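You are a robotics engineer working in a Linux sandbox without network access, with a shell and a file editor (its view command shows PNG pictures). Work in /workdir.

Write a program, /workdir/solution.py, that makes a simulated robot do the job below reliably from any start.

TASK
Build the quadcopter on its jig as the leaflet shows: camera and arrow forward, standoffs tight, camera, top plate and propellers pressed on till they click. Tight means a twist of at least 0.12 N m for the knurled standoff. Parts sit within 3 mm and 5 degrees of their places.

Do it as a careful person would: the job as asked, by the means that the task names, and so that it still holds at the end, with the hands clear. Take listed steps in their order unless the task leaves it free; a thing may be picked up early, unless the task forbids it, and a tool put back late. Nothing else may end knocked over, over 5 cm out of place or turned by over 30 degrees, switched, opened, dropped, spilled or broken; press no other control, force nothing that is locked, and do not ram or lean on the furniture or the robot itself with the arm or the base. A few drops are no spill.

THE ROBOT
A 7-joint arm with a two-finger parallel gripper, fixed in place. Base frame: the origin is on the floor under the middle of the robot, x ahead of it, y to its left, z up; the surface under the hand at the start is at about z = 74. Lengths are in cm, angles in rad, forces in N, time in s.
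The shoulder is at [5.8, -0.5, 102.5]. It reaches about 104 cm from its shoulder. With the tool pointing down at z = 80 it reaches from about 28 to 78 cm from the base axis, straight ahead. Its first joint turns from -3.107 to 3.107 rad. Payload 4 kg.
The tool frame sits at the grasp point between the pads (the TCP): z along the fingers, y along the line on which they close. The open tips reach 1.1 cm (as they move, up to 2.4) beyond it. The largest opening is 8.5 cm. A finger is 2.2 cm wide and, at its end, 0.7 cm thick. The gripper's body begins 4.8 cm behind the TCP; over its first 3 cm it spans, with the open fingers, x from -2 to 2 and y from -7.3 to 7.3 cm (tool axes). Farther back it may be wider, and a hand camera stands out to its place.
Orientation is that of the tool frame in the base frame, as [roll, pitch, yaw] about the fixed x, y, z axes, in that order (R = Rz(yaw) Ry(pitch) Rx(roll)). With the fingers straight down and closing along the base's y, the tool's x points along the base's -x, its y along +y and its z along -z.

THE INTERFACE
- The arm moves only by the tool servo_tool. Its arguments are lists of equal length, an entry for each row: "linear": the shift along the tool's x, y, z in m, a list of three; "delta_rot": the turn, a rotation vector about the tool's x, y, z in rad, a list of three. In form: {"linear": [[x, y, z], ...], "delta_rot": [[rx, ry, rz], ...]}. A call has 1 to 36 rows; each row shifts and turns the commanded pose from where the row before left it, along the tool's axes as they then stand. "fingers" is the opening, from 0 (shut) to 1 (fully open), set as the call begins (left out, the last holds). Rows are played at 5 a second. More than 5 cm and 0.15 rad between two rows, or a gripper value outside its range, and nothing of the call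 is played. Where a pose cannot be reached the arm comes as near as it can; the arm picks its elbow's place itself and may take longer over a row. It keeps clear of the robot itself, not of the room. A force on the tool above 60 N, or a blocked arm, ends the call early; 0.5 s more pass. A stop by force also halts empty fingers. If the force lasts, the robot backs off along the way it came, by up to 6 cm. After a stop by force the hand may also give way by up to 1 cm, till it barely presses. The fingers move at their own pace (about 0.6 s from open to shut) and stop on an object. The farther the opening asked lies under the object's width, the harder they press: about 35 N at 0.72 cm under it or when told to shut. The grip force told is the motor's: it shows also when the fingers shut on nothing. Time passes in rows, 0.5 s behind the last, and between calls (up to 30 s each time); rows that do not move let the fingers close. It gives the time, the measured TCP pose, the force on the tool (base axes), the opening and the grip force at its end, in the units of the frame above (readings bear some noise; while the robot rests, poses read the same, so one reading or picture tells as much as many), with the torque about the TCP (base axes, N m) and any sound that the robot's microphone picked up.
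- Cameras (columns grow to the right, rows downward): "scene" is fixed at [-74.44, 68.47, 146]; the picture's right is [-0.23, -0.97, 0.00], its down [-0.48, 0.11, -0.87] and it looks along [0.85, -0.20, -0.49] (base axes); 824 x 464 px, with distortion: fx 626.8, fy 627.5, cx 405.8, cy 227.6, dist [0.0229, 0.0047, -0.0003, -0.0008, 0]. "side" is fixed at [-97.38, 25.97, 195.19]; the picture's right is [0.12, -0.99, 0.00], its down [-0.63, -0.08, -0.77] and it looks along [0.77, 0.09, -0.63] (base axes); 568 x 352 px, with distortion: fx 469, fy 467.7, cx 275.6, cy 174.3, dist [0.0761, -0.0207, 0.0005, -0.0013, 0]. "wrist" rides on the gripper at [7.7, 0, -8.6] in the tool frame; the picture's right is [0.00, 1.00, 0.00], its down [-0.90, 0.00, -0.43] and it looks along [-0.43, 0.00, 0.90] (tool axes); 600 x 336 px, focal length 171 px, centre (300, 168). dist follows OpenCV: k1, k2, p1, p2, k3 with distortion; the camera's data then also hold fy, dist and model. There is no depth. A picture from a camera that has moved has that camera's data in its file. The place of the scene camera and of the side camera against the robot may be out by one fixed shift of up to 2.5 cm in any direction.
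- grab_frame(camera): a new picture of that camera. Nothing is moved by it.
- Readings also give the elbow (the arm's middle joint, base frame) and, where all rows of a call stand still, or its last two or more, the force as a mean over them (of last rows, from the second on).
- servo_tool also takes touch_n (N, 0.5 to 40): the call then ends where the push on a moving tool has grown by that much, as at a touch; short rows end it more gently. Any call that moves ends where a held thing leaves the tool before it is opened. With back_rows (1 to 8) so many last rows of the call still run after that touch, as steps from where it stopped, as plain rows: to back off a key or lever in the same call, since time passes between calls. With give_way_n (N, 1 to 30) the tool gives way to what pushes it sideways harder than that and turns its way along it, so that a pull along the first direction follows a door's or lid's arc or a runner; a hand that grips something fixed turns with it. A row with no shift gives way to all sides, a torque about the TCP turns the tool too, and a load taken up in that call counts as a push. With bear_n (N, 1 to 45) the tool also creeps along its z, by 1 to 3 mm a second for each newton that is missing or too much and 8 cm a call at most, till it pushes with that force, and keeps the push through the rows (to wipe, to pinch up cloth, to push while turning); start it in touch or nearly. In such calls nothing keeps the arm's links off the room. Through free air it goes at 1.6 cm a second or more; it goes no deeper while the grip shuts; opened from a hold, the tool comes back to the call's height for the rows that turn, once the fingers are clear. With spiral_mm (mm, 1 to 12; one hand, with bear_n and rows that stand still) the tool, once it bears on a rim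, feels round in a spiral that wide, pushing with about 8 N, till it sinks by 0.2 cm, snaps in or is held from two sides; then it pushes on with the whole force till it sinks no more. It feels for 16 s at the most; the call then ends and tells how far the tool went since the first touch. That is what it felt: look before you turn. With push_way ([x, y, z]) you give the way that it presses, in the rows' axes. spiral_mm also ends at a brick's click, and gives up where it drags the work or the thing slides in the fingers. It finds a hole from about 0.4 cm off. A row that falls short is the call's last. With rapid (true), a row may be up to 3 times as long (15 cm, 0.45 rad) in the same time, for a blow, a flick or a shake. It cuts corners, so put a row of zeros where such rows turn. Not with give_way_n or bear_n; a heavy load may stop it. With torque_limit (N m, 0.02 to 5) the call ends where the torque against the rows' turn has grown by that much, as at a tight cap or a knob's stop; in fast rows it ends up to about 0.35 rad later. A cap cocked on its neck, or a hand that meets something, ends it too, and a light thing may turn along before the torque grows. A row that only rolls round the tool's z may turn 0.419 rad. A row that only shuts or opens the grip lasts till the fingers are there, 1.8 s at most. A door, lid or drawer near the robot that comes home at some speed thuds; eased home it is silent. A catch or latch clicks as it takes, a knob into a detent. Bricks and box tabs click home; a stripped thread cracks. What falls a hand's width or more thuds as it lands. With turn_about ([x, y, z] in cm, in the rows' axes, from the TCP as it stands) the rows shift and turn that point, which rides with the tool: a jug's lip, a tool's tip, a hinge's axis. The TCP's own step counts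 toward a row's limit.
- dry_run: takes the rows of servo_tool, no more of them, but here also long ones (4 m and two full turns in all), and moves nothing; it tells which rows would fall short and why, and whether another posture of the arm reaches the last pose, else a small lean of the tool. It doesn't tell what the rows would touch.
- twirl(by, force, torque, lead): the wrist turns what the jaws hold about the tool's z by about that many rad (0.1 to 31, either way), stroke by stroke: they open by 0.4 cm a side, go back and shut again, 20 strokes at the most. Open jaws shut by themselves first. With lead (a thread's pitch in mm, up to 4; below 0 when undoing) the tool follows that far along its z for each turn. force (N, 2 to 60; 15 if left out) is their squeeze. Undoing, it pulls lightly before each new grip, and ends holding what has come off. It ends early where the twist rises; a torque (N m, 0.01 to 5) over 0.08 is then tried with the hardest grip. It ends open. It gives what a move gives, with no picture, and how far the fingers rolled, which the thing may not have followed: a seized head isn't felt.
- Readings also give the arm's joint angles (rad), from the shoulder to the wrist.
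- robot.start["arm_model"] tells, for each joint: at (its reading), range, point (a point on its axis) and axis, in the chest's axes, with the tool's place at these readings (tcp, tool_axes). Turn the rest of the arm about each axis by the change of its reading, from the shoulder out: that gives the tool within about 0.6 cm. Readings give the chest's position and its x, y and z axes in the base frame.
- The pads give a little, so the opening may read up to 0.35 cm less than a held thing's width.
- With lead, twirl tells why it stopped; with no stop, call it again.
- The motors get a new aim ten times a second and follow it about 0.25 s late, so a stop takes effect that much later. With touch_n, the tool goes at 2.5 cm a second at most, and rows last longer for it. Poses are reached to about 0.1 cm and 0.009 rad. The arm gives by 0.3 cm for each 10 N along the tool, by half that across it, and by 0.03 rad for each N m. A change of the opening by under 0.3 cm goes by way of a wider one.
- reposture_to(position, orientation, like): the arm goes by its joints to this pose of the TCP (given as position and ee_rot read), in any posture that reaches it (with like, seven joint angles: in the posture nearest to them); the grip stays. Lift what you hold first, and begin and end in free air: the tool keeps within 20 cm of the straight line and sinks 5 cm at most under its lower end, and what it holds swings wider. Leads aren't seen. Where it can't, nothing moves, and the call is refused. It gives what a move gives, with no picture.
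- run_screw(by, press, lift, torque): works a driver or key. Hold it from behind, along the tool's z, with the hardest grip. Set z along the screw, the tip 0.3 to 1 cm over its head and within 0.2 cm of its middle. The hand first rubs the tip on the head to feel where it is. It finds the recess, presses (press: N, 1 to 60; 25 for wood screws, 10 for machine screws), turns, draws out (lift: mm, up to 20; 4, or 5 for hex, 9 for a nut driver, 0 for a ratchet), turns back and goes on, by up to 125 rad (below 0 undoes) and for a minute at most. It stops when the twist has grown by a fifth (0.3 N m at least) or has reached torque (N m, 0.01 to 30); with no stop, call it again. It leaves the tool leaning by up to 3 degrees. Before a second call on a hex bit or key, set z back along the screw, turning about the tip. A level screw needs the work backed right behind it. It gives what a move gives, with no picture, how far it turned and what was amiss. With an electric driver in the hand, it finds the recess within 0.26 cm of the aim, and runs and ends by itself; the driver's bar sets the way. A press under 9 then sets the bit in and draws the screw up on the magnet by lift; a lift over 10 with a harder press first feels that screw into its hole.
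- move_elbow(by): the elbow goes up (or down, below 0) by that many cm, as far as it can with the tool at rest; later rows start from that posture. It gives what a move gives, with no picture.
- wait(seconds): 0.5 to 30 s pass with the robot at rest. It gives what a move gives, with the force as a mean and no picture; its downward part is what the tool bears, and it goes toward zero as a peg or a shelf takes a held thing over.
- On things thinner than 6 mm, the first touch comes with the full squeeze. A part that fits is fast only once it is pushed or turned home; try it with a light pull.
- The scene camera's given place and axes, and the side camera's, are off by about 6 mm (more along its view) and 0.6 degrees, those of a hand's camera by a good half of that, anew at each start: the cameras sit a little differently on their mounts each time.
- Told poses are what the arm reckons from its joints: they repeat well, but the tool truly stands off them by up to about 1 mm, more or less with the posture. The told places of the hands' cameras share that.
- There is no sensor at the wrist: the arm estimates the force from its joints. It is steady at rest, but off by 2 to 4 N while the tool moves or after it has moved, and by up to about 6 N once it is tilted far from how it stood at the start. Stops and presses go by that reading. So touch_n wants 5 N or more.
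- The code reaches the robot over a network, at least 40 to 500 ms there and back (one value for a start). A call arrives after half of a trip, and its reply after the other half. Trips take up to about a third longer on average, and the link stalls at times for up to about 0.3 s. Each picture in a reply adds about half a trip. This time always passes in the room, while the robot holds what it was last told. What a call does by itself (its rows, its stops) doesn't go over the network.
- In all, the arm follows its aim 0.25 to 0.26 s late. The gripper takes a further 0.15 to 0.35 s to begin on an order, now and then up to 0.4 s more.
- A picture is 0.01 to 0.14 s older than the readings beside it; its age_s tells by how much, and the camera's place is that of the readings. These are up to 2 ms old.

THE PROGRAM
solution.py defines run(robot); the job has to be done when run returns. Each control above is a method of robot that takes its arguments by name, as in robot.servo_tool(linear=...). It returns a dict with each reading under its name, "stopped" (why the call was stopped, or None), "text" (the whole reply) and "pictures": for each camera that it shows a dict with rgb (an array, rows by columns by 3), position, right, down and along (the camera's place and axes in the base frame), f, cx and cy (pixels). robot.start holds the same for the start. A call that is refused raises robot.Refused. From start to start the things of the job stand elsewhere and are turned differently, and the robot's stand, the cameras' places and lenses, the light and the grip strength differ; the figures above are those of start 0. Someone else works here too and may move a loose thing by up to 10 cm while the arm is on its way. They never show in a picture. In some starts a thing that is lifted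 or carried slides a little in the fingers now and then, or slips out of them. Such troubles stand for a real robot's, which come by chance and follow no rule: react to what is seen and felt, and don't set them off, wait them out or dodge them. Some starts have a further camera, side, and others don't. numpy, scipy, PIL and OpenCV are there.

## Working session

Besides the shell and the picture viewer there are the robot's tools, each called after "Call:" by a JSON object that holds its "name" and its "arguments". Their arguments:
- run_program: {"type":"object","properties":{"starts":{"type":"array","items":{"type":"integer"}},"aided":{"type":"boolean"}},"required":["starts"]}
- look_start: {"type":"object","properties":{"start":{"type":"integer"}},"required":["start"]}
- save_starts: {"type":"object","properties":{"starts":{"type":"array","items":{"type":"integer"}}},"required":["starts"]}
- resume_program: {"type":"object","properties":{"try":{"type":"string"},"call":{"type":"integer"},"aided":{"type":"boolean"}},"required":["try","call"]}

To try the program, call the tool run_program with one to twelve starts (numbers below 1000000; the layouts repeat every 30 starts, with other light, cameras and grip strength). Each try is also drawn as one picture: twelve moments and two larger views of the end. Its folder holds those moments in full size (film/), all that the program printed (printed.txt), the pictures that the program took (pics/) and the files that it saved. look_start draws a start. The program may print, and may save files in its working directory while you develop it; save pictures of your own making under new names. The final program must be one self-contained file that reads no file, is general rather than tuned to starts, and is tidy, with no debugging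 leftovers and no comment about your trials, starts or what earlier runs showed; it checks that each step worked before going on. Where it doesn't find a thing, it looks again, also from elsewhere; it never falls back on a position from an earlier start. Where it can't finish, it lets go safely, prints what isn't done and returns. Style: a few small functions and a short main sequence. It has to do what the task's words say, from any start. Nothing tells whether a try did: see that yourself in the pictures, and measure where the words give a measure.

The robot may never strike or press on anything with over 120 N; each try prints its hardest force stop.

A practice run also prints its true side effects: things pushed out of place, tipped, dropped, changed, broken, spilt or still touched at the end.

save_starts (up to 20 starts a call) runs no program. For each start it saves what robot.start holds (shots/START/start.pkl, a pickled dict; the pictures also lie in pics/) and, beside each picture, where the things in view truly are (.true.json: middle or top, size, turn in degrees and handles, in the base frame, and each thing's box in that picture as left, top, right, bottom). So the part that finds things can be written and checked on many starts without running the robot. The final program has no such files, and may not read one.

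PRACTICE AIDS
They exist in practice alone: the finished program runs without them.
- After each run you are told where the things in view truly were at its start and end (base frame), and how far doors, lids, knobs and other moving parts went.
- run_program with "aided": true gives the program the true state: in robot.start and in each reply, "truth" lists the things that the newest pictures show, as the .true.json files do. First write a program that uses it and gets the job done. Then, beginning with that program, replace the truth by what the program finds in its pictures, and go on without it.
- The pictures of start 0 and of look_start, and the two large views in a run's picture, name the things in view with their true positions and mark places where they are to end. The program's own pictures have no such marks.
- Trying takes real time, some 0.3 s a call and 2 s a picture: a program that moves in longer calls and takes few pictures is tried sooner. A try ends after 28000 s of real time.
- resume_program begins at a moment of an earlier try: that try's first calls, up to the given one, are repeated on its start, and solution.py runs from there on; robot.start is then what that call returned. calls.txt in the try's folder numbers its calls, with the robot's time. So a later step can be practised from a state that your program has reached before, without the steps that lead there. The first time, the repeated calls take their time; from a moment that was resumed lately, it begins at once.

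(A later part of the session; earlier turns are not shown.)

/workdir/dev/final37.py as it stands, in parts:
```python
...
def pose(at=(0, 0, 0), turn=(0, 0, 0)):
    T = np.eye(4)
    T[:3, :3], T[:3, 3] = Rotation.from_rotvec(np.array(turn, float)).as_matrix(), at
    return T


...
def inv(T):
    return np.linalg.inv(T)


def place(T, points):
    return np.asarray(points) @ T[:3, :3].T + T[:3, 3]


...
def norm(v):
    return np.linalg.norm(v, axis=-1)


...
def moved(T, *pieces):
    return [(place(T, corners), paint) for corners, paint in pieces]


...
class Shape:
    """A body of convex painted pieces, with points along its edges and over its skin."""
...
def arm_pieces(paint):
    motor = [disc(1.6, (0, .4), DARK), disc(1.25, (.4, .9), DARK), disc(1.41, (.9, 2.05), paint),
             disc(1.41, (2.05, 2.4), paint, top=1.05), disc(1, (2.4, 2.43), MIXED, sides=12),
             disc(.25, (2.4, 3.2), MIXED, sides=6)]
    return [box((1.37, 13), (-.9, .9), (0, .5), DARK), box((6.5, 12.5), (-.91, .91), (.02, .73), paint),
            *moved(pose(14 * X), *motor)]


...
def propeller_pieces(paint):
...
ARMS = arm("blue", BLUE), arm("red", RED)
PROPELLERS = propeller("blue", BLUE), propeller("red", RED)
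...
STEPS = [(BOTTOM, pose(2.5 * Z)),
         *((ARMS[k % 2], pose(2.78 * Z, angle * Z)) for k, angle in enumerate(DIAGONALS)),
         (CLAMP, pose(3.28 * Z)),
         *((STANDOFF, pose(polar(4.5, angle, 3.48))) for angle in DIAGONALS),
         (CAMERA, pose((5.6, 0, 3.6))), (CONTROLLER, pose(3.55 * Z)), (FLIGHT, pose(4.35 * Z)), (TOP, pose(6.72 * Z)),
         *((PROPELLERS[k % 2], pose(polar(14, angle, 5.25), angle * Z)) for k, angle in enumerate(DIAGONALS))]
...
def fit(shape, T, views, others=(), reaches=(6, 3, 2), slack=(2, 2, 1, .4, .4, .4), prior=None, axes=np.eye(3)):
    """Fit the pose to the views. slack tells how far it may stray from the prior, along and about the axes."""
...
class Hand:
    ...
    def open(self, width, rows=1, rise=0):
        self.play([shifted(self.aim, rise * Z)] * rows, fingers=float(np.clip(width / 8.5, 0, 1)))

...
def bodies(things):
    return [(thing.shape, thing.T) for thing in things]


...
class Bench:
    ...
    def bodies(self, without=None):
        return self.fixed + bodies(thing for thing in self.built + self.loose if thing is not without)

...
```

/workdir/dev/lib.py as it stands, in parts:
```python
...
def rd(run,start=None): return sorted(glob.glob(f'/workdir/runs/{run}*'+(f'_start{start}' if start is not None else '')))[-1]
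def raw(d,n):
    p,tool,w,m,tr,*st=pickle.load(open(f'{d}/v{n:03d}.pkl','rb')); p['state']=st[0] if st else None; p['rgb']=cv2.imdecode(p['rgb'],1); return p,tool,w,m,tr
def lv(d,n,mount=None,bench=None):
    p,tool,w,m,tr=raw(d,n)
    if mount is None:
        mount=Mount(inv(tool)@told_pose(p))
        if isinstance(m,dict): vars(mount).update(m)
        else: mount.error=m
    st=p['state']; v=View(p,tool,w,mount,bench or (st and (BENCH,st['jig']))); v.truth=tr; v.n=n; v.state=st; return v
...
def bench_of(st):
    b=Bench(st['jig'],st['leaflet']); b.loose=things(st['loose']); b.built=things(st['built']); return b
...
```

Call:
{"name": "run_program", "arguments": {"starts": [74,67,75,68,73,56], "aided": true}}

```text
start 74: the program ran to its end; ended at 1839 s after 598 calls; force stops 0; side effects: none; picture: runs/038_start74/film.png
truly, at the start (base frame, cm): studded bottom plate middle [48.2, -22.4, 76.7], turned -146.0 degrees; red motor arm middle [52.0, 5.5, 76.2], turned 145.0 degrees; blue motor arm middle [51.5, -13.4, 75.8], turned 0.0 degrees; red motor arm middle [44.3, 28.6, 76.1], turned 7.0 degrees; blue motor arm middle [50.4, 18.1, 75.2], turned -175.0 degrees; clamp plate middle [61.7, -32.3, 76.3], turned 92.0 degrees; blue speed controller board middle [43.8, -18.3, 75.6], turned -88.0 degrees; green flight controller board middle [43.6, -25.9, 75.6], turned -88.0 degrees; knurled standoff middle [34.4, 44.9, 75.6], turned 163.0 degrees; knurled standoff middle [43.5, 50.2, 75.6], turned 98.0 degrees; knurled standoff middle [62.7, 37.8, 75.6], turned 133.0 degrees; knurled standoff middle [69.9, 39.9, 75.6], turned -17.0 degrees; orange nose camera middle [49.0, -42.5, 75.1], turned 65.0 degrees; antenna top plate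 middle [62.7, -45.1, 74.9], turned 1.0 degrees; red propeller middle [31.2, 11.8, 75.1], turned 87.0 degrees; blue propeller middle [33.4, 2.9, 75.3], turned 176.0 degrees
truly, at the end (base frame, cm): studded bottom plate middle [51.8, 0.0, 79.0], turned 91.0 degrees; red motor arm middle [45.6, 5.7, 78.4], turned 138.0 degrees; blue motor arm middle [46.0, -6.2, 78.4], turned -133.0 degrees; red motor arm middle [58.0, -5.8, 78.4], turned -42.0 degrees; blue motor arm middle [57.6, 6.2, 78.4], turned 47.0 degrees; clamp plate middle [50.6, -0.1, 78.4], turned -89.0 degrees; blue speed controller board middle [43.8, -18.3, 75.6], turned -88.0 degrees; green flight controller board middle [43.6, -25.9, 75.6], turned -88.0 degrees; knurled standoff middle [54.9, 3.2, 79.1], turned 44.0 degrees; knurled standoff middle [48.6, 3.1, 79.1], turned -52.0 degrees; knurled standoff middle [48.7, -3.2, 79.1], turned 58.0 degrees; knurled standoff middle [55.0, -3.1, 79.1], turned 142.0 degrees; orange nose camera middle [49.0, -42.5, 75.1], turned 65.0 degrees; antenna top plate middle [62.7, -45.1, 74.9], turned 1.0 degrees; red propeller middle [31.2, 11.8, 75.1], turned 87.0 degrees; blue propeller middle [33.4, 2.9, 75.3], turned 176.0 degrees
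standoff: the part has moved

start 67: the program ran to its end; ended at 1566 s after 591 calls; force stops 0; side effects: none; picture: runs/038_start67/film.png
truly, at the start (base frame, cm): studded bottom plate middle [46.9, 32.6, 77.7], turned -170.0 degrees; red motor arm middle [27.7, 65.4, 77.3], turned -41.0 degrees; blue motor arm middle [14.8, 83.9, 75.6], turned -140.0 degrees; red motor arm middle [22.3, 59.9, 77.3], turned -52.0 degrees; blue motor arm middle [29.7, 70.9, 77.1], turned 136.0 degrees; clamp plate middle [49.8, 50.1, 75.7], turned -47.0 degrees; blue speed controller board middle [46.7, 27.8, 75.8], turned -44.0 degrees; green flight controller board middle [60.0, 23.6, 74.4], turned -57.0 degrees; knurled standoff middle [15.9, 38.2, 75.6], turned -6.0 degrees; knurled standoff middle [31.3, 78.2, 75.6], turned -49.0 degrees; knurled standoff middle [1.4, 61.5, 75.6], turned -154.0 degrees; knurled standoff middle [36.2, 75.8, 75.6], turned -96.0 degrees; orange nose camera middle [53.5, 14.4, 75.1], turned -128.0 degrees; antenna top plate middle [63.8, 5.1, 74.9], turned 10.0 degrees; red propeller middle [9.2, 59.7, 74.8], turned -39.0 degrees; blue propeller middle [32.7, 50.3, 75.4], turned 40.0 degrees
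truly, at the end (base frame, cm): studded bottom plate middle [40.2, 47.2, 79.0], turned 46.0 degrees; red motor arm middle [31.7, 47.0, 78.4], turned -178.0 degrees; blue motor arm middle [39.9, 55.7, 78.4], turned 92.0 degrees; red motor arm middle [48.6, 47.4, 78.4], turned 1.0 degrees; blue motor arm middle [40.4, 38.8, 78.4], turned -88.0 degrees; clamp plate middle [39.2, 46.3, 78.4], turned -44.0 degrees; blue speed controller board middle [46.8, 27.7, 75.6], turned -44.0 degrees; green flight controller board middle [60.0, 23.6, 74.4], turned -57.0 degrees; knurled standoff middle [40.2, 42.7, 79.1], turned -143.0 degrees; knurled standoff middle [40.1, 51.7, 79.1], turned -11.0 degrees; knurled standoff middle [35.7, 47.2, 79.1], turned -21.0 degrees; knurled standoff middle [44.7, 47.3, 79.1], turned 95.0 degrees; orange nose camera middle [53.5, 14.4, 75.1], turned -128.0 degrees; antenna top plate middle [63.8, 5.1, 74.9], turned 10.0 degrees; red propeller middle [9.2, 59.7, 74.8], turned -39.0 degrees; blue propeller middle [63.6, 16.9, 74.8], turned 48.0 degrees

start 75: the program ran to its end; ended at 1613 s after 563 calls; force stops 0; side effects: none; picture: runs/038_start75/film.png
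truly, at the start (base frame, cm): studded bottom plate middle [67.2, 5.6, 76.4], turned -52.0 degrees; red motor arm middle [20.7, 47.7, 75.6], turned -47.0 degrees; blue motor arm middle [27.6, 58.8, 77.1], turned 144.0 degrees; red motor arm middle [16.9, 73.7, 75.9], turned -174.0 degrees; blue motor arm middle [33.4, 33.6, 76.2], turned 31.0 degrees; clamp plate middle [74.1, 26.5, 75.6], turned 72.0 degrees; blue speed controller board middle [54.5, 21.4, 75.6], turned -45.0 degrees; green flight controller board middle [63.9, 18.4, 74.4], turned -59.0 degrees; knurled standoff middle [27.8, 71.8, 75.6], turned 128.0 degrees; knurled standoff middle [32.8, 49.5, 75.6], turned 64.0 degrees; knurled standoff middle [18.5, 38.1, 75.6], turned -177.0 degrees; knurled standoff middle [38.3, 54.0, 75.6], turned -124.0 degrees; orange nose camera middle [66.4, 36.9, 75.1], turned 156.0 degrees; antenna top plate middle [88.3, 11.1, 74.9], turned 133.0 degrees; red propeller middle [10.0, 50.5, 74.8], turned -38.0 degrees; blue propeller middle [42.5, 18.6, 75.3], turned -98.0 degrees
truly, at the end (base frame, cm): studded bottom plate middle [47.2, 40.2, 79.0], turned 46.0 degrees; red motor arm middle [55.8, 40.3, 78.4], turned 1.0 degrees; blue motor arm middle [47.4, 31.7, 78.4], turned -89.0 degrees; red motor arm middle [38.8, 39.9, 78.4], turned -178.0 degrees; blue motor arm middle [47.2, 48.7, 78.4], turned 90.0 degrees; clamp plate middle [46.4, 39.3, 78.4], turned -44.0 degrees; blue speed controller board middle [54.5, 21.4, 75.6], turned -45.0 degrees; green flight controller board middle [63.9, 18.4, 74.4], turned -59.0 degrees; knurled standoff middle [42.7, 40.1, 79.1], turned -27.0 degrees; knurled standoff middle [51.7, 40.2, 79.1], turned -70.0 degrees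; knurled standoff middle [47.2, 44.7, 79.1], turned 134.0 degrees; knurled standoff middle [47.3, 35.7, 79.1], turned 140.0 degrees; orange nose camera middle [66.4, 36.9, 75.1], turned 156.0 degrees; antenna top plate middle [88.3, 11.1, 74.9], turned 133.0 degrees; red propeller middle [10.0, 50.5, 74.8], turned -38.0 degrees; blue propeller middle [42.5, 18.6, 75.3], turned -98.0 degrees

start 68: the program ran to its end; ended at 1496 s after 488 calls; force stops 0; side effects: none; picture: runs/038_start68/film.png
truly, at the start (base frame, cm): studded bottom plate middle [52.8, -11.6, 76.7], turned 5.0 degrees; red motor arm middle [44.2, 8.5, 76.2], turned -141.0 degrees; blue motor arm middle [44.2, 27.0, 77.2], turned 105.0 degrees; red motor arm middle [57.5, 52.6, 75.6], turned 28.0 degrees; blue motor arm middle [66.9, 32.2, 75.8], turned 94.0 degrees; clamp plate middle [43.4, -34.9, 76.6], turned 51.0 degrees; blue speed controller board middle [43.4, -13.1, 75.6], turned -92.0 degrees; green flight controller board middle [43.7, -21.0, 75.6], turned -92.0 degrees; knurled standoff middle [34.9, 38.0, 75.6], turned 176.0 degrees; knurled standoff middle [36.7, 23.8, 75.6], turned -53.0 degrees; knurled standoff middle [43.7, 51.4, 75.6], turned 138.0 degrees; knurled standoff middle [54.1, 30.8, 76.1], turned 147.0 degrees; orange nose camera middle [69.4, -27.7, 75.1], turned 42.0 degrees; antenna top plate middle [41.0, -34.6, 74.9], turned -122.0 degrees; red propeller middle [39.6, 41.8, 74.8], turned -176.0 degrees; blue propeller middle [34.1, 9.9, 75.3], turned -98.0 degrees
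truly, at the end (base frame, cm): studded bottom plate middle [51.8, 5.0, 79.0], turned 1.0 degrees; red motor arm middle [45.7, 10.9, 78.4], turned 136.0 degrees; blue motor arm middle [45.9, -1.1, 78.4], turned -134.0 degrees; red motor arm middle [57.8, -0.9, 78.4], turned -44.0 degrees; blue motor arm middle [57.7, 11.1, 78.4], turned 46.0 degrees; clamp plate middle [50.5, 4.9, 78.4], turned -89.0 degrees; blue speed controller board middle [43.4, -13.1, 75.6], turned -92.0 degrees; green flight controller board middle [43.7, -21.0, 75.6], turned -92.0 degrees; knurled standoff middle [54.9, 8.3, 79.1], turned 28.0 degrees; knurled standoff middle [48.7, 1.8, 79.1], turned -147.0 degrees; knurled standoff middle [48.6, 8.1, 79.1], turned -66.0 degrees; knurled standoff middle [55.0, 1.9, 79.1], turned -3.0 degrees; orange nose camera middle [69.4, -27.7, 75.1], turned 42.0 degrees; antenna top plate middle [41.0, -34.6, 74.9], turned -122.0 degrees; red propeller middle [39.6, 41.8, 74.8], turned -176.0 degrees; blue propeller middle [34.1, 9.9, 75.3], turned -98.0 degrees

start 73: the program ran to its end; ended at 1654 s after 559 calls; force stops 0; side effects: none; picture: runs/038_start73/film.png
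truly, at the start (base frame, cm): studded bottom plate middle [35.9, -31.6, 76.6], turned 109.0 degrees; red motor arm middle [38.6, 25.7, 76.0], turned -96.0 degrees; blue motor arm middle [63.0, 27.0, 76.7], turned 110.0 degrees; red motor arm middle [44.7, 40.8, 76.7], turned 166.0 degrees; blue motor arm middle [47.7, 8.5, 76.2], turned 81.0 degrees; clamp plate middle [41.8, -45.9, 75.1], turned 85.0 degrees; blue speed controller board middle [43.7, -18.4, 75.6], turned -90.0 degrees; green flight controller board middle [43.6, -24.5, 75.5], turned -91.0 degrees; knurled standoff middle [53.5, 16.1, 75.6], turned 167.0 degrees; knurled standoff middle [31.0, 31.9, 75.6], turned 11.0 degrees; knurled standoff middle [72.7, 32.7, 75.6], turned 144.0 degrees; knurled standoff middle [53.4, 6.7, 76.2], turned 114.0 degrees; orange nose camera middle [37.7, -21.5, 75.1], turned 32.0 degrees; antenna top plate middle [43.4, -32.6, 74.9], turned 80.0 degrees; red propeller middle [35.2, 28.3, 74.8], turned -84.0 degrees; blue propeller middle [59.3, -4.2, 75.4], turned -82.0 degrees
truly, at the end (base frame, cm): studded bottom plate middle [51.8, 0.0, 79.0], turned 91.0 degrees; red motor arm middle [57.9, -5.8, 78.4], turned -43.0 degrees; blue motor arm middle [46.0, -6.1, 78.4], turned -133.0 degrees; red motor arm middle [45.6, 5.8, 78.4], turned 137.0 degrees; blue motor arm middle [57.7, 6.1, 78.4], turned 46.0 degrees; clamp plate middle [50.5, 0.0, 78.4], turned -89.0 degrees; blue speed controller board middle [43.7, -18.4, 75.6], turned -90.0 degrees; green flight controller board middle [43.6, -24.5, 75.5], turned -91.0 degrees; knurled standoff middle [48.7, -3.2, 79.1], turned -53.0 degrees; knurled standoff middle [54.9, 3.3, 79.1], turned -154.0 degrees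; knurled standoff middle [48.6, 3.1, 79.1], turned -21.0 degrees; knurled standoff middle [55.0, -3.1, 79.1], turned 123.0 degrees; orange nose camera middle [37.7, -21.5, 75.1], turned 32.0 degrees; antenna top plate middle [43.4, -32.6, 74.9], turned 80.0 degrees; red propeller middle [35.2, 28.3, 74.8], turned -84.0 degrees; blue propeller middle [50.9, -22.0, 74.8], turned -86.0 degrees

start 56: the program ran to its end; ended at 1832 s after 600 calls; force stops 0; side effects: none; picture: runs/038_start56/film.png
truly, at the start (base frame, cm): studded bottom plate middle [62.2, 6.4, 77.0], turned 83.0 degrees; red motor arm middle [23.3, 52.7, 77.1], turned 137.0 degrees; blue motor arm middle [25.1, 79.8, 75.6], turned 22.0 degrees; red motor arm middle [27.3, 58.2, 77.1], turned 139.0 degrees; blue motor arm middle [45.5, 50.3, 76.2], turned 146.0 degrees; clamp plate middle [80.7, 12.1, 75.4], turned -137.0 degrees; blue speed controller board middle [54.5, 21.4, 75.6], turned -45.0 degrees; green flight controller board middle [56.9, 9.4, 74.4], turned -33.0 degrees; knurled standoff middle [13.0, 57.6, 75.6], turned 26.0 degrees; knurled standoff middle [21.9, 69.3, 76.1], turned -45.0 degrees; knurled standoff middle [43.3, 78.4, 75.6], turned -61.0 degrees; knurled standoff middle [8.8, 73.3, 75.6], turned -168.0 degrees; orange nose camera middle [48.2, 19.4, 75.1], turned -121.0 degrees; antenna top plate middle [68.4, 1.4, 74.9], turned -14.0 degrees; red propeller middle [13.8, 45.6, 74.9], turned 76.0 degrees; blue propeller middle [66.3, 32.8, 75.1], turned -144.0 degrees
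truly, at the end (base frame, cm): studded bottom plate middle [47.2, 40.2, 79.0], turned 136.0 degrees; red motor arm middle [38.7, 40.0, 78.4], turned -178.0 degrees; blue motor arm middle [47.1, 48.7, 78.4], turned 91.0 degrees; red motor arm middle [55.7, 40.3, 78.4], turned 1.0 degrees; blue motor arm middle [47.3, 31.7, 78.4], turned -89.0 degrees; clamp plate middle [46.4, 39.2, 78.4], turned -44.0 degrees; blue speed controller board middle [54.5, 21.4, 75.6], turned -45.0 degrees; green flight controller board middle [56.9, 9.4, 74.4], turned -33.0 degrees; knurled standoff middle [47.3, 35.7, 79.1], turned 158.0 degrees; knurled standoff middle [51.7, 40.2, 79.1], turned 125.0 degrees; knurled standoff middle [47.2, 44.7, 79.1], turned -9.0 degrees; knurled standoff middle [42.7, 40.1, 79.1], turned 175.0 degrees; orange nose camera middle [48.2, 19.4, 75.1], turned -121.0 degrees; antenna top plate middle [68.4, 1.4, 74.9], turned -14.0 degrees; red propeller middle [13.8, 45.6, 74.9], turned 76.0 degrees; blue propeller middle [66.3, 32.8, 75.1], turned -144.0 degrees
```

```bash
cd /workdir; cp dev/final37.py solution.py; for s in 74 67 75 68 73 56; do echo == $s; grep "@ AFTER\|@ PUSHED\|@ push" runs/038_start$s/log.txt | sed "s/\[('.*//; s/^\[[0-9]*\] @//; s/ -\?0.0 -\?0.0 -\?0.0 / /" | cut -c1-170; done; echo; grep "@ held\|@ tw" runs/038_start74/log.txt | sed "s/^\[[0-9]*\] @//; s/ -\?0.0 -\?0.0 -\?0.0 / /" | cut -c1-120
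```

```text
== 74
 AFTER 5 1.2/1.1 1.2/0.5 -0.3/-0.5 0.1/0.1 clamp [1.0 -0.2 0.3] 0.68 
 AFTER 6 1.3/0.0 2.3/0.5 -0.4/-0.2 2.5/-0.0 clamp [0.2 -0.2 -0.0] 0.69 
 AFTER 7 1.6/0.4 2.4/-0.1 2.7/-0.1 3.0/0.4 clamp [0.0 -1.0 -0.2] 0.68 
 AFTER 8 3.8/1.3 4.7/0.8 4.1/0.1 4.6/0.6 clamp [0.5 -0.9 0.5] 0.68 
 AFTER 9 2.9/0.8 4.5/0.9 3.8/0.3 3.8/0.0 clamp [0.7 -0.4 0.4] 0.68 
 push 1 -1 w 2.80 0.9:1 1.5:3 1.7:4 2.0:4 2.8:5 3.0:5 3.8:5 4.7:6 5.2:6 5.5:6 5.7:9 6.2:9 6.5:10 6.9:10 [6. 8. 1.]
 PUSHED 0.5/0.3 0.4/-0.2 1.1/-0.6 1.4/-0.5 clamp [0.7 -0.7 -0.7] 0.63 
 push 1 1 w 2.80 0.4:4 1.2:4 1.6:5 2.0:7 2.3:7 3.1:8 3.6:8 4.3:9 4.7:10 5.0:11 5.4:11 5.9:12 5.8:12 6.3:13 [-11.  -8.   4.]
 PUSHED 4.7/1.4 5.7/1.0 5.2/0.7 5.8/0.7 clamp [0.4 -0.8 1.0] 0.68 
== 67
 AFTER 5 1.4/0.4 0.6/0.1 0.6/-0.5 -0.1/-0.4 clamp [0.4 -0.5 -0.4] 0.67 
 AFTER 6 3.4/0.5 2.3/0.6 -0.3/0.2 2.4/0.1 clamp [-0.6 0.0 0.6] 0.67 
 AFTER 7 4.3/1.0 2.7/0.6 3.9/0.5 4.5/0.1 clamp [-0.3 -0.0 0.7] 0.67 
 AFTER 8 3.7/1.1 1.9/0.3 2.9/-0.1 3.9/0.2 clamp [0.1 -0.2 0.3] 0.66 
 AFTER 9 4.5/1.0 2.8/0.8 4.3/0.5 4.7/0.2 clamp [-0.3 -0.1 0.7] 0.65 
 push 3 -1 w 2.80 0.9:3 1.5:2 1.9:3 2.6:5 2.8:6 3.3:7 3.7:7 4.6:7 5.6:8 5.9:9 6.2:11 6.4:11 6.7:12 7.2:14 [  2. -14.   5.]
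 PUSHED 0.9/0.0 -0.9/-0.4 1.0/-0.3 0.6/-0.6 clamp [-0.4 -0.4 -0.5] 0.67 
 push 1 1 w 2.80 -0.0:3 0.3:6 1.2:7 1.7:9 2.0:10 2.6:11 2.7:12 3.6:12 4.1:13 5.1:13 5.5:13 5.8:13 6.1:15 6.6:17 [ -2. -13.   4.]
 PUSHED 3.8/0.7 2.8/0.3 4.0/0.6 3.6/0.4 clamp [-0.6 -0.5 0.4] 0.64 
== 75
 AFTER 5 -0.7/-0.1 -0.0/0.1 0.3/-0.3 -0.0/-0.1 clamp [-0.5 -0.0 0.1] 0.68 
 AFTER 6 0.5/-0.2 -0.7/0.0 -1.4/0.3 4.2/0.5 clamp [-0.4 0.0 0.3] 0.71 
 AFTER 7 2.3/0.6 0.4/0.4 1.1/0.2 5.4/0.9 clamp [0.1 -0.0 0.8] 0.70 
 AFTER 8 0.3/0.1 -1.5/-0.1 -1.1/-0.5 3.3/0.1 clamp [0.1 0.1 -0.1] 0.69 
 AFTER 9 0.8/0.1 -0.9/0.2 -0.6/-0.3 3.6/0.0 clamp [0.1 0.2 0.2] 0.71 
 push 3 -1 w 2.81 0.4:1 1.2:4 1.4:6 1.6:5 2.4:6 2.7:6 3.4:7 4.1:7 4.5:9 4.6:9 5.2:10 5.7:11 5.9:12 6.4:13 [ -3. -13.   4.]
 PUSHED -1.8/-0.7 -3.7/-0.9 -2.6/-0.8 0.5/-0.3 clamp [-0.1 -0.3 -0.8] 0.68 
 push 1 1 w 2.81 0.4:3 1.0:4 1.5:3 2.6:4 3.1:5 3.4:5 4.3:4 5.1:5 5.6:6 5.9:6 6.2:8 6.4:8 6.9:9 7.2:9 [ -4. -10.   3.]
 PUSHED 2.5/0.7 1.4/0.4 1.1/0.1 4.2/0.6 clamp [0.2 -0.2 0.8] 0.66 
== 68
 AFTER 5 -0.0/0.5 0.4/0.4 -1.7/-0.6 -1.3/-0.5 clamp [0.7 -0.7 0.2] 0.71 
 AFTER 6 0.3/0.4 1.0/0.1 -2.1/-0.2 1.8/0.6 clamp [-0.1 -0.6 0.4] 0.73 
 AFTER 7 -3.2/-0.5 -2.6/-0.9 -2.7/-1.1 -2.1/-0.5 clamp [0.2 -0.6 -1.0] 0.71 
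 AFTER 8 -3.3/-0.4 -2.4/-0.9 -2.3/-0.9 -1.9/-0.6 clamp [0.1 -0.6 -1.0] 0.73 
 AFTER 9 -1.0/0.1 0.4/0.0 0.0/-0.2 0.0/-0.2 clamp [0.3 -0.3 -0.0] 0.71 
 push 1 -1 w 2.81 0.8:1 1.1:3 1.6:4 1.8:5 2.9:6 3.1:7 3.5:8 3.5:8 3.9:10 4.7:11 4.9:10 5.2:12 5.5:12 5.9:13 [10.  9. -0.]
 PUSHED -3.1/-0.5 -4.6/-1.3 -2.2/-1.0 -1.9/-0.4 clamp [-0.0 -0.7 -1.0] 0.70 
 push 1 1 w 2.81 0.0:1 0.0:3 0.2:5 1.0:6 1.3:6 2.2:7 3.2:7 3.8:8 4.0:9 5.2:9 5.8:9 6.4:9 6.7:11 7.0:10 [-7. -3.  6.]
 PUSHED 1.8/0.8 1.0/0.3 2.8/0.6 3.1/1.1 clamp [-0.2 -0.6 1.0] 0.71 
== 73
 AFTER 5 0.4/0.8 0.2/0.4 -0.7/-0.5 -0.2/-0.4 clamp [0.6 0.5 0.1] 0.69 
 AFTER 6 2.0/0.1 0.8/0.2 -1.5/-0.7 1.4/-0.1 clamp [0.2 -0.1 -0.3] 0.69 
 AFTER 7 0.9/-0.2 -0.8/-0.3 -2.2/-0.6 0.3/-0.5 clamp [0.3 -0.2 -0.9] 0.68 
 AFTER 8 0.5/-0.3 -1.2/-0.4 -2.6/-0.6 -0.2/-0.7 clamp [0.2 -0.2 -0.9] 0.69 
 AFTER 9 0.6/-0.1 -1.0/-0.5 -2.4/-0.7 0.0/-0.5 clamp [0.2 -0.3 -1.0] 0.68 
 push 0 -1 w 2.81 0.5:2 0.8:5 0.9:5 1.3:7 1.6:8 1.8:8 2.3:10 2.9:12 3.3:13 3.7:14 4.2:13 4.7:15 5.2:16 5.9:17 [  9. -14.  -1.]
 PUSHED -3.3/-0.7 -1.4/-0.6 -2.5/-0.7 -0.0/-0.7 clamp [0.1 -0.3 -1.1] 0.66 
 push 0 1 w 2.81 0.6:2 1.2:3 1.8:3 2.7:4 3.2:4 4.2:6 4.8:6 5.4:6 5.5:7 5.9:8 6.2:10 6.5:10 7.2:11 7.6:12 [-10.   7.   3.]
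 PUSHED 3.4/1.0 3.5/0.9 2.3/0.7 5.0/1.0 clamp [0.2 -0.3 0.8] 0.68 
== 56
 AFTER 5 -0.1/0.4 -0.2/0.5 0.3/-0.1 0.6/-0.1 clamp [0.4 0.7 0.3] 0.73 
 AFTER 6 0.8/-0.3 0.4/0.1 -0.3/0.3 1.2/0.1 clamp [-0.3 -0.1 -0.1] 0.72 
 AFTER 7 -0.2/-0.3 -0.8/-0.2 -1.3/-0.7 -0.5/-0.5 clamp [0.3 -0.1 -0.8] 0.72 
 AFTER 8 1.0/0.2 -0.1/-0.4 -0.3/-0.4 0.9/0.3 clamp [0.2 -0.6 -0.4] 0.72 
 AFTER 9 -1.4/-0.5 -1.8/-0.6 -2.5/-0.9 -1.9/-0.7 clamp [0.2 -0.1 -1.2] 0.71 
 push 0 -1 w 2.80 0.2:3 0.6:4 1.1:5 1.4:7 1.5:9 1.8:9 2.3:10 2.8:11 3.4:12 3.9:13 4.0:13 4.7:14 5.2:14 5.9:16 [16.  2. -1.]
 PUSHED -3.7/-0.5 -0.7/-0.4 -1.5/-0.8 -0.2/-0.4 clamp [0.4 -0.4 -0.7] 0.70 
 push 0 1 w 2.80 0.6:1 1.5:3 2.0:3 2.5:5 3.1:5 4.4:6 4.4:6 4.7:7 5.1:8 5.5:9 5.8:10 6.2:11 6.7:11 7.2:12 [-12.  -1.   4.]
 PUSHED 1.7/0.6 2.9/0.8 2.4/0.6 3.3/0.8 clamp [0.2 -0.2 0.7] 0.70 

 held [-0.  -0.7] -- 0.9/0.0 -- 0.3/0.2 clamp [-0.2 0.3 -0.1] 0.77 
 tw0 [ 0.8 -1.1 47.6] 0.8/0.7 0.6/0.0 -0.2/0.1 0.6/0.7 clamp [-0.4 -0.5 -0.0] 0.83 
 tw1 [-0.7 -0.2 47.5] 0.6/0.2 0.5/-0.3 -- 0.1/-0.6 clamp [0.1 0.1 -0.6] 0.75 
 tw2 [-0.7 -0.5 46.2] 0.3/0.2 0.6/-0.3 -- -- clamp [-0.3 -0.1 -0.5] 0.64 
 tw3 [-0.2 -0.5 44.5] 0.2/-0.2 0.3/-0.6 -0.8/-0.4 -0.3/-0.2 clamp [-0.3 -0.5 -0.9] 0.77 
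 tw4 [-0.3 -0.2 44. ] 1.1/0.1 2.4/0.5 -- -- clamp [0.3 0.3 0.2] 0.72 
 held [0. 0.] 1.2/-0.5 2.4/0.1 -- -- clamp [-0.0 -0.0 -0.0] 0.65 
 tw0 [-0.5 -0.3 46.9] 0.6/-0.1 -- -0.7/-0.2 -- clamp [0.2 -0.5 -0.4] 0.76 
 tw1 [ 0.5 -0.6 45.9] 1.6/0.6 1.4/-0.0 -0.2/-0.3 1.8/0.1 clamp [0.6 -0.7 -0.2] 0.65 
 tw2 [ 0.3 -0.6 45.5] 0.2/-0.5 1.2/-0.3 0.5/-0.1 -- clamp [0.0 -0.6 -0.7] 0.71 
 tw3 [ 0.5 -0.5 45. ] -0.6/-0.4 0.5/-0.8 0.5/-0.6 0.2/-0.2 clamp [0.4 -0.5 -1.0] 0.71 
 tw4 [ 0.9 -0.9 44.8] 1.8/0.0 2.6/-0.3 2.4/-0.5 -- clamp [-0.0 -1.0 -0.1] 0.68 
 held [ 0.5 -1.2] -- -- 1.7/-0.2 2.4/0.4 clamp [0.2 -1.0 -0.2] 0.65 
 tw0 [ 0.3 -1.  47.8] 0.3/-0.1 1.3/-0.3 1.2/-0.2 -- clamp [0.2 -0.7 -0.7] 0.69 
 tw1 [ 0.2 -0.7 47.3] -- 1.6/0.3 1.3/-0.6 1.2/-0.2 clamp [0.4 -0.6 -0.5] 0.71 
 tw2 [ 0.2  0.1 46.9] 1.0/0.2 2.1/0.3 -- 1.4/-0.1 clamp [0.7 -0.4 -0.5] 0.64 
 tw3 [ 0.3 -0.5 45.6] 1.5/0.3 3.4/0.9 2.3/0.1 2.1/-0.4 clamp [0.7 -0.1 -0.3] 0.53 
 tw4 [ 0.2 -1.  45.4] 3.7/1.0 -- 3.9/0.5 -- clamp [0.5 -0.7 0.6] 0.73 
 held [-0.  -0.2] 3.4/0.7 -- 4.5/0.5 -- clamp [0.3 -0.4 0.6] 0.53 
 tw0 [ 0.2  0.  46.9] 2.6/0.2 -- -- 4.4/1.1 clamp [-0.2 -0.5 0.4] 0.75 
 tw1 [ 0.3 -0.5 46.1] 3.6/1.1 4.1/0.6 -- 4.2/0.7 clamp [0.5 -0.8 0.4] 0.72 
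 tw2 [ 0.6  0.3 44.8] 2.2/0.3 -- 2.9/0.3 3.3/0.3 clamp [0.6 -0.5 0.0] 0.60 
 tw3 [ 1.1  0.3 43.7] 1.8/0.3 -- -- 3.3/1.0 clamp [-0.2 -0.8 0.1] 0.64 
 tw4 [ 1.5  0.4 44.2] 3.1/0.8 -- 3.4/0.2 -- clamp [1.0 -0.3 0.4] 0.56 
```

```bash
cd /workdir/dev
cat > t.py <<'EOF'
from lib import *
import lib
for s in (74,67,73,56):
    d=rd('038',s); ns=[int(l[1:l.index(']')]) for l in open(d+'/log.txt') if '@ AFTER 9' in l or 'PUSHED' in l]
    for n in ns:
        tr=raw(d,n)[4]; b=[u['yaw'] for u in tr if 'bottom' in u['name']]
        print(s,n,b,[u['yaw']-b[0] for u in tr if 'standoff' in u['name']])
H={p:moved(pose((14,0,2.47)),*propeller_pieces(p)) for p in (BLUE,RED)}
A={p:Shape(arm_pieces(p)+H[p]) for p in H}
B={p:Shape(arm_pieces(p)+[(c,q if i<3 else MIXED) for i,(c,q) in enumerate(H[p])]) for p in H}
for d in sorted(glob.glob('/workdir/runs/017_start*'))[:8]:
    N=len(glob.glob(d+'/v*.pkl')); V=[lv(d,n) for n in range(N-1,N+1)]; v=V[-1]; b=bench_of(v.state)
    if len(b.built)<18: continue
    core=b.fixed+bodies(t for t in b.built if t.kind not in ARMS+PROPELLERS); out=[]
    for k in range(4):
        kind,seat=STEPS[1+k]; T0=b.jig@seat; m=place(T0,14*X)
        tr=[np.array(u['centre']) for u in v.truth if 'prop' in u['name'] and norm((np.array(u['centre'])-m)[:2])<2]
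        r=[fit(S[kind.paint],T0,V,core,(6,4,3,2),(.1,.1,.01,1e-4,1e-4,.05)) for S in (A,B)]
        out.append(' '.join('%.1f(%.2f)'%(place(inv(T0)@T,14*X)[1]*10,sh) for T,sh in r)+(' T%.1f'%(place(inv(T0),tr[0])[1]*10) if tr else ''))
    print(d[-7:],' | '.join(out))
EOF
OMP_NUM_THREADS=1 python3 t.py
```

```text
74 174 [90.0] [-47.0, -142.0, -33.0, 52.0]
74 177 [89.0] [-47.0, -142.0, -33.0, 52.0]
74 180 [91.0] [-47.0, -143.0, -33.0, 51.0]
67 170 [46.0] [-188.0, -57.0, -66.0, 49.0]
67 173 [44.0] [-188.0, -56.0, -66.0, 50.0]
67 176 [46.0] [-189.0, -57.0, -67.0, 49.0]
73 164 [89.0] [-144.0, -246.0, -112.0, 31.0]
73 167 [89.0] [-144.0, -246.0, -112.0, 31.0]
73 170 [91.0] [-144.0, -245.0, -112.0, 32.0]
56 170 [134.0] [22.0, -11.0, -146.0, 39.0]
56 173 [134.0] [23.0, -10.0, -145.0, 40.0]
56 176 [136.0] [22.0, -11.0, -145.0, 39.0]
_start0 0.0(0.85) 0.3(0.81) T0.3 | -0.0(0.00) -0.0(0.00) | 0.7(0.77) 0.7(0.77) | 0.9(0.85) 1.1(0.84) T1.4
start10 -0.8(0.67) -0.8(0.75) T-1.2 | 0.4(0.36) 0.4(0.36) T-1.7 | 0.1(0.42) 0.1(0.42) | -0.4(0.80) 0.1(0.80)
start11 1.7(0.82) 2.0(0.79) T1.1 | 0.0(0.00) 0.0(0.00) T0.2 | -1.2(0.78) -1.2(0.78) | 1.5(0.82) 1.6(0.86)
start12 -1.3(0.70) -1.4(0.76) | 0.4(0.42) 0.4(0.42) | 0.3(0.36) 0.3(0.36) T0.0 | -1.4(0.73) -1.5(0.81) T-1.8
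start13 -0.6(0.81) -0.4(0.75) T-0.5 | -0.4(0.72) -0.4(0.73) | -1.0(0.77) -1.0(0.79) | 0.0(0.80) 0.2(0.82) T0.9
start15 0.1(0.74) 0.4(0.64) T1.4 | 0.0(0.00) 0.0(0.00) T1.3 | -1.3(0.78) -1.3(0.78) | 0.1(0.81) 0.0(0.75)
start17 1.5(0.80) 1.9(0.77) T1.6 | 0.0(0.00) 0.0(0.00) | -1.1(0.64) -1.1(0.64) | 0.4(0.84) 0.4(0.85) T0.6
```

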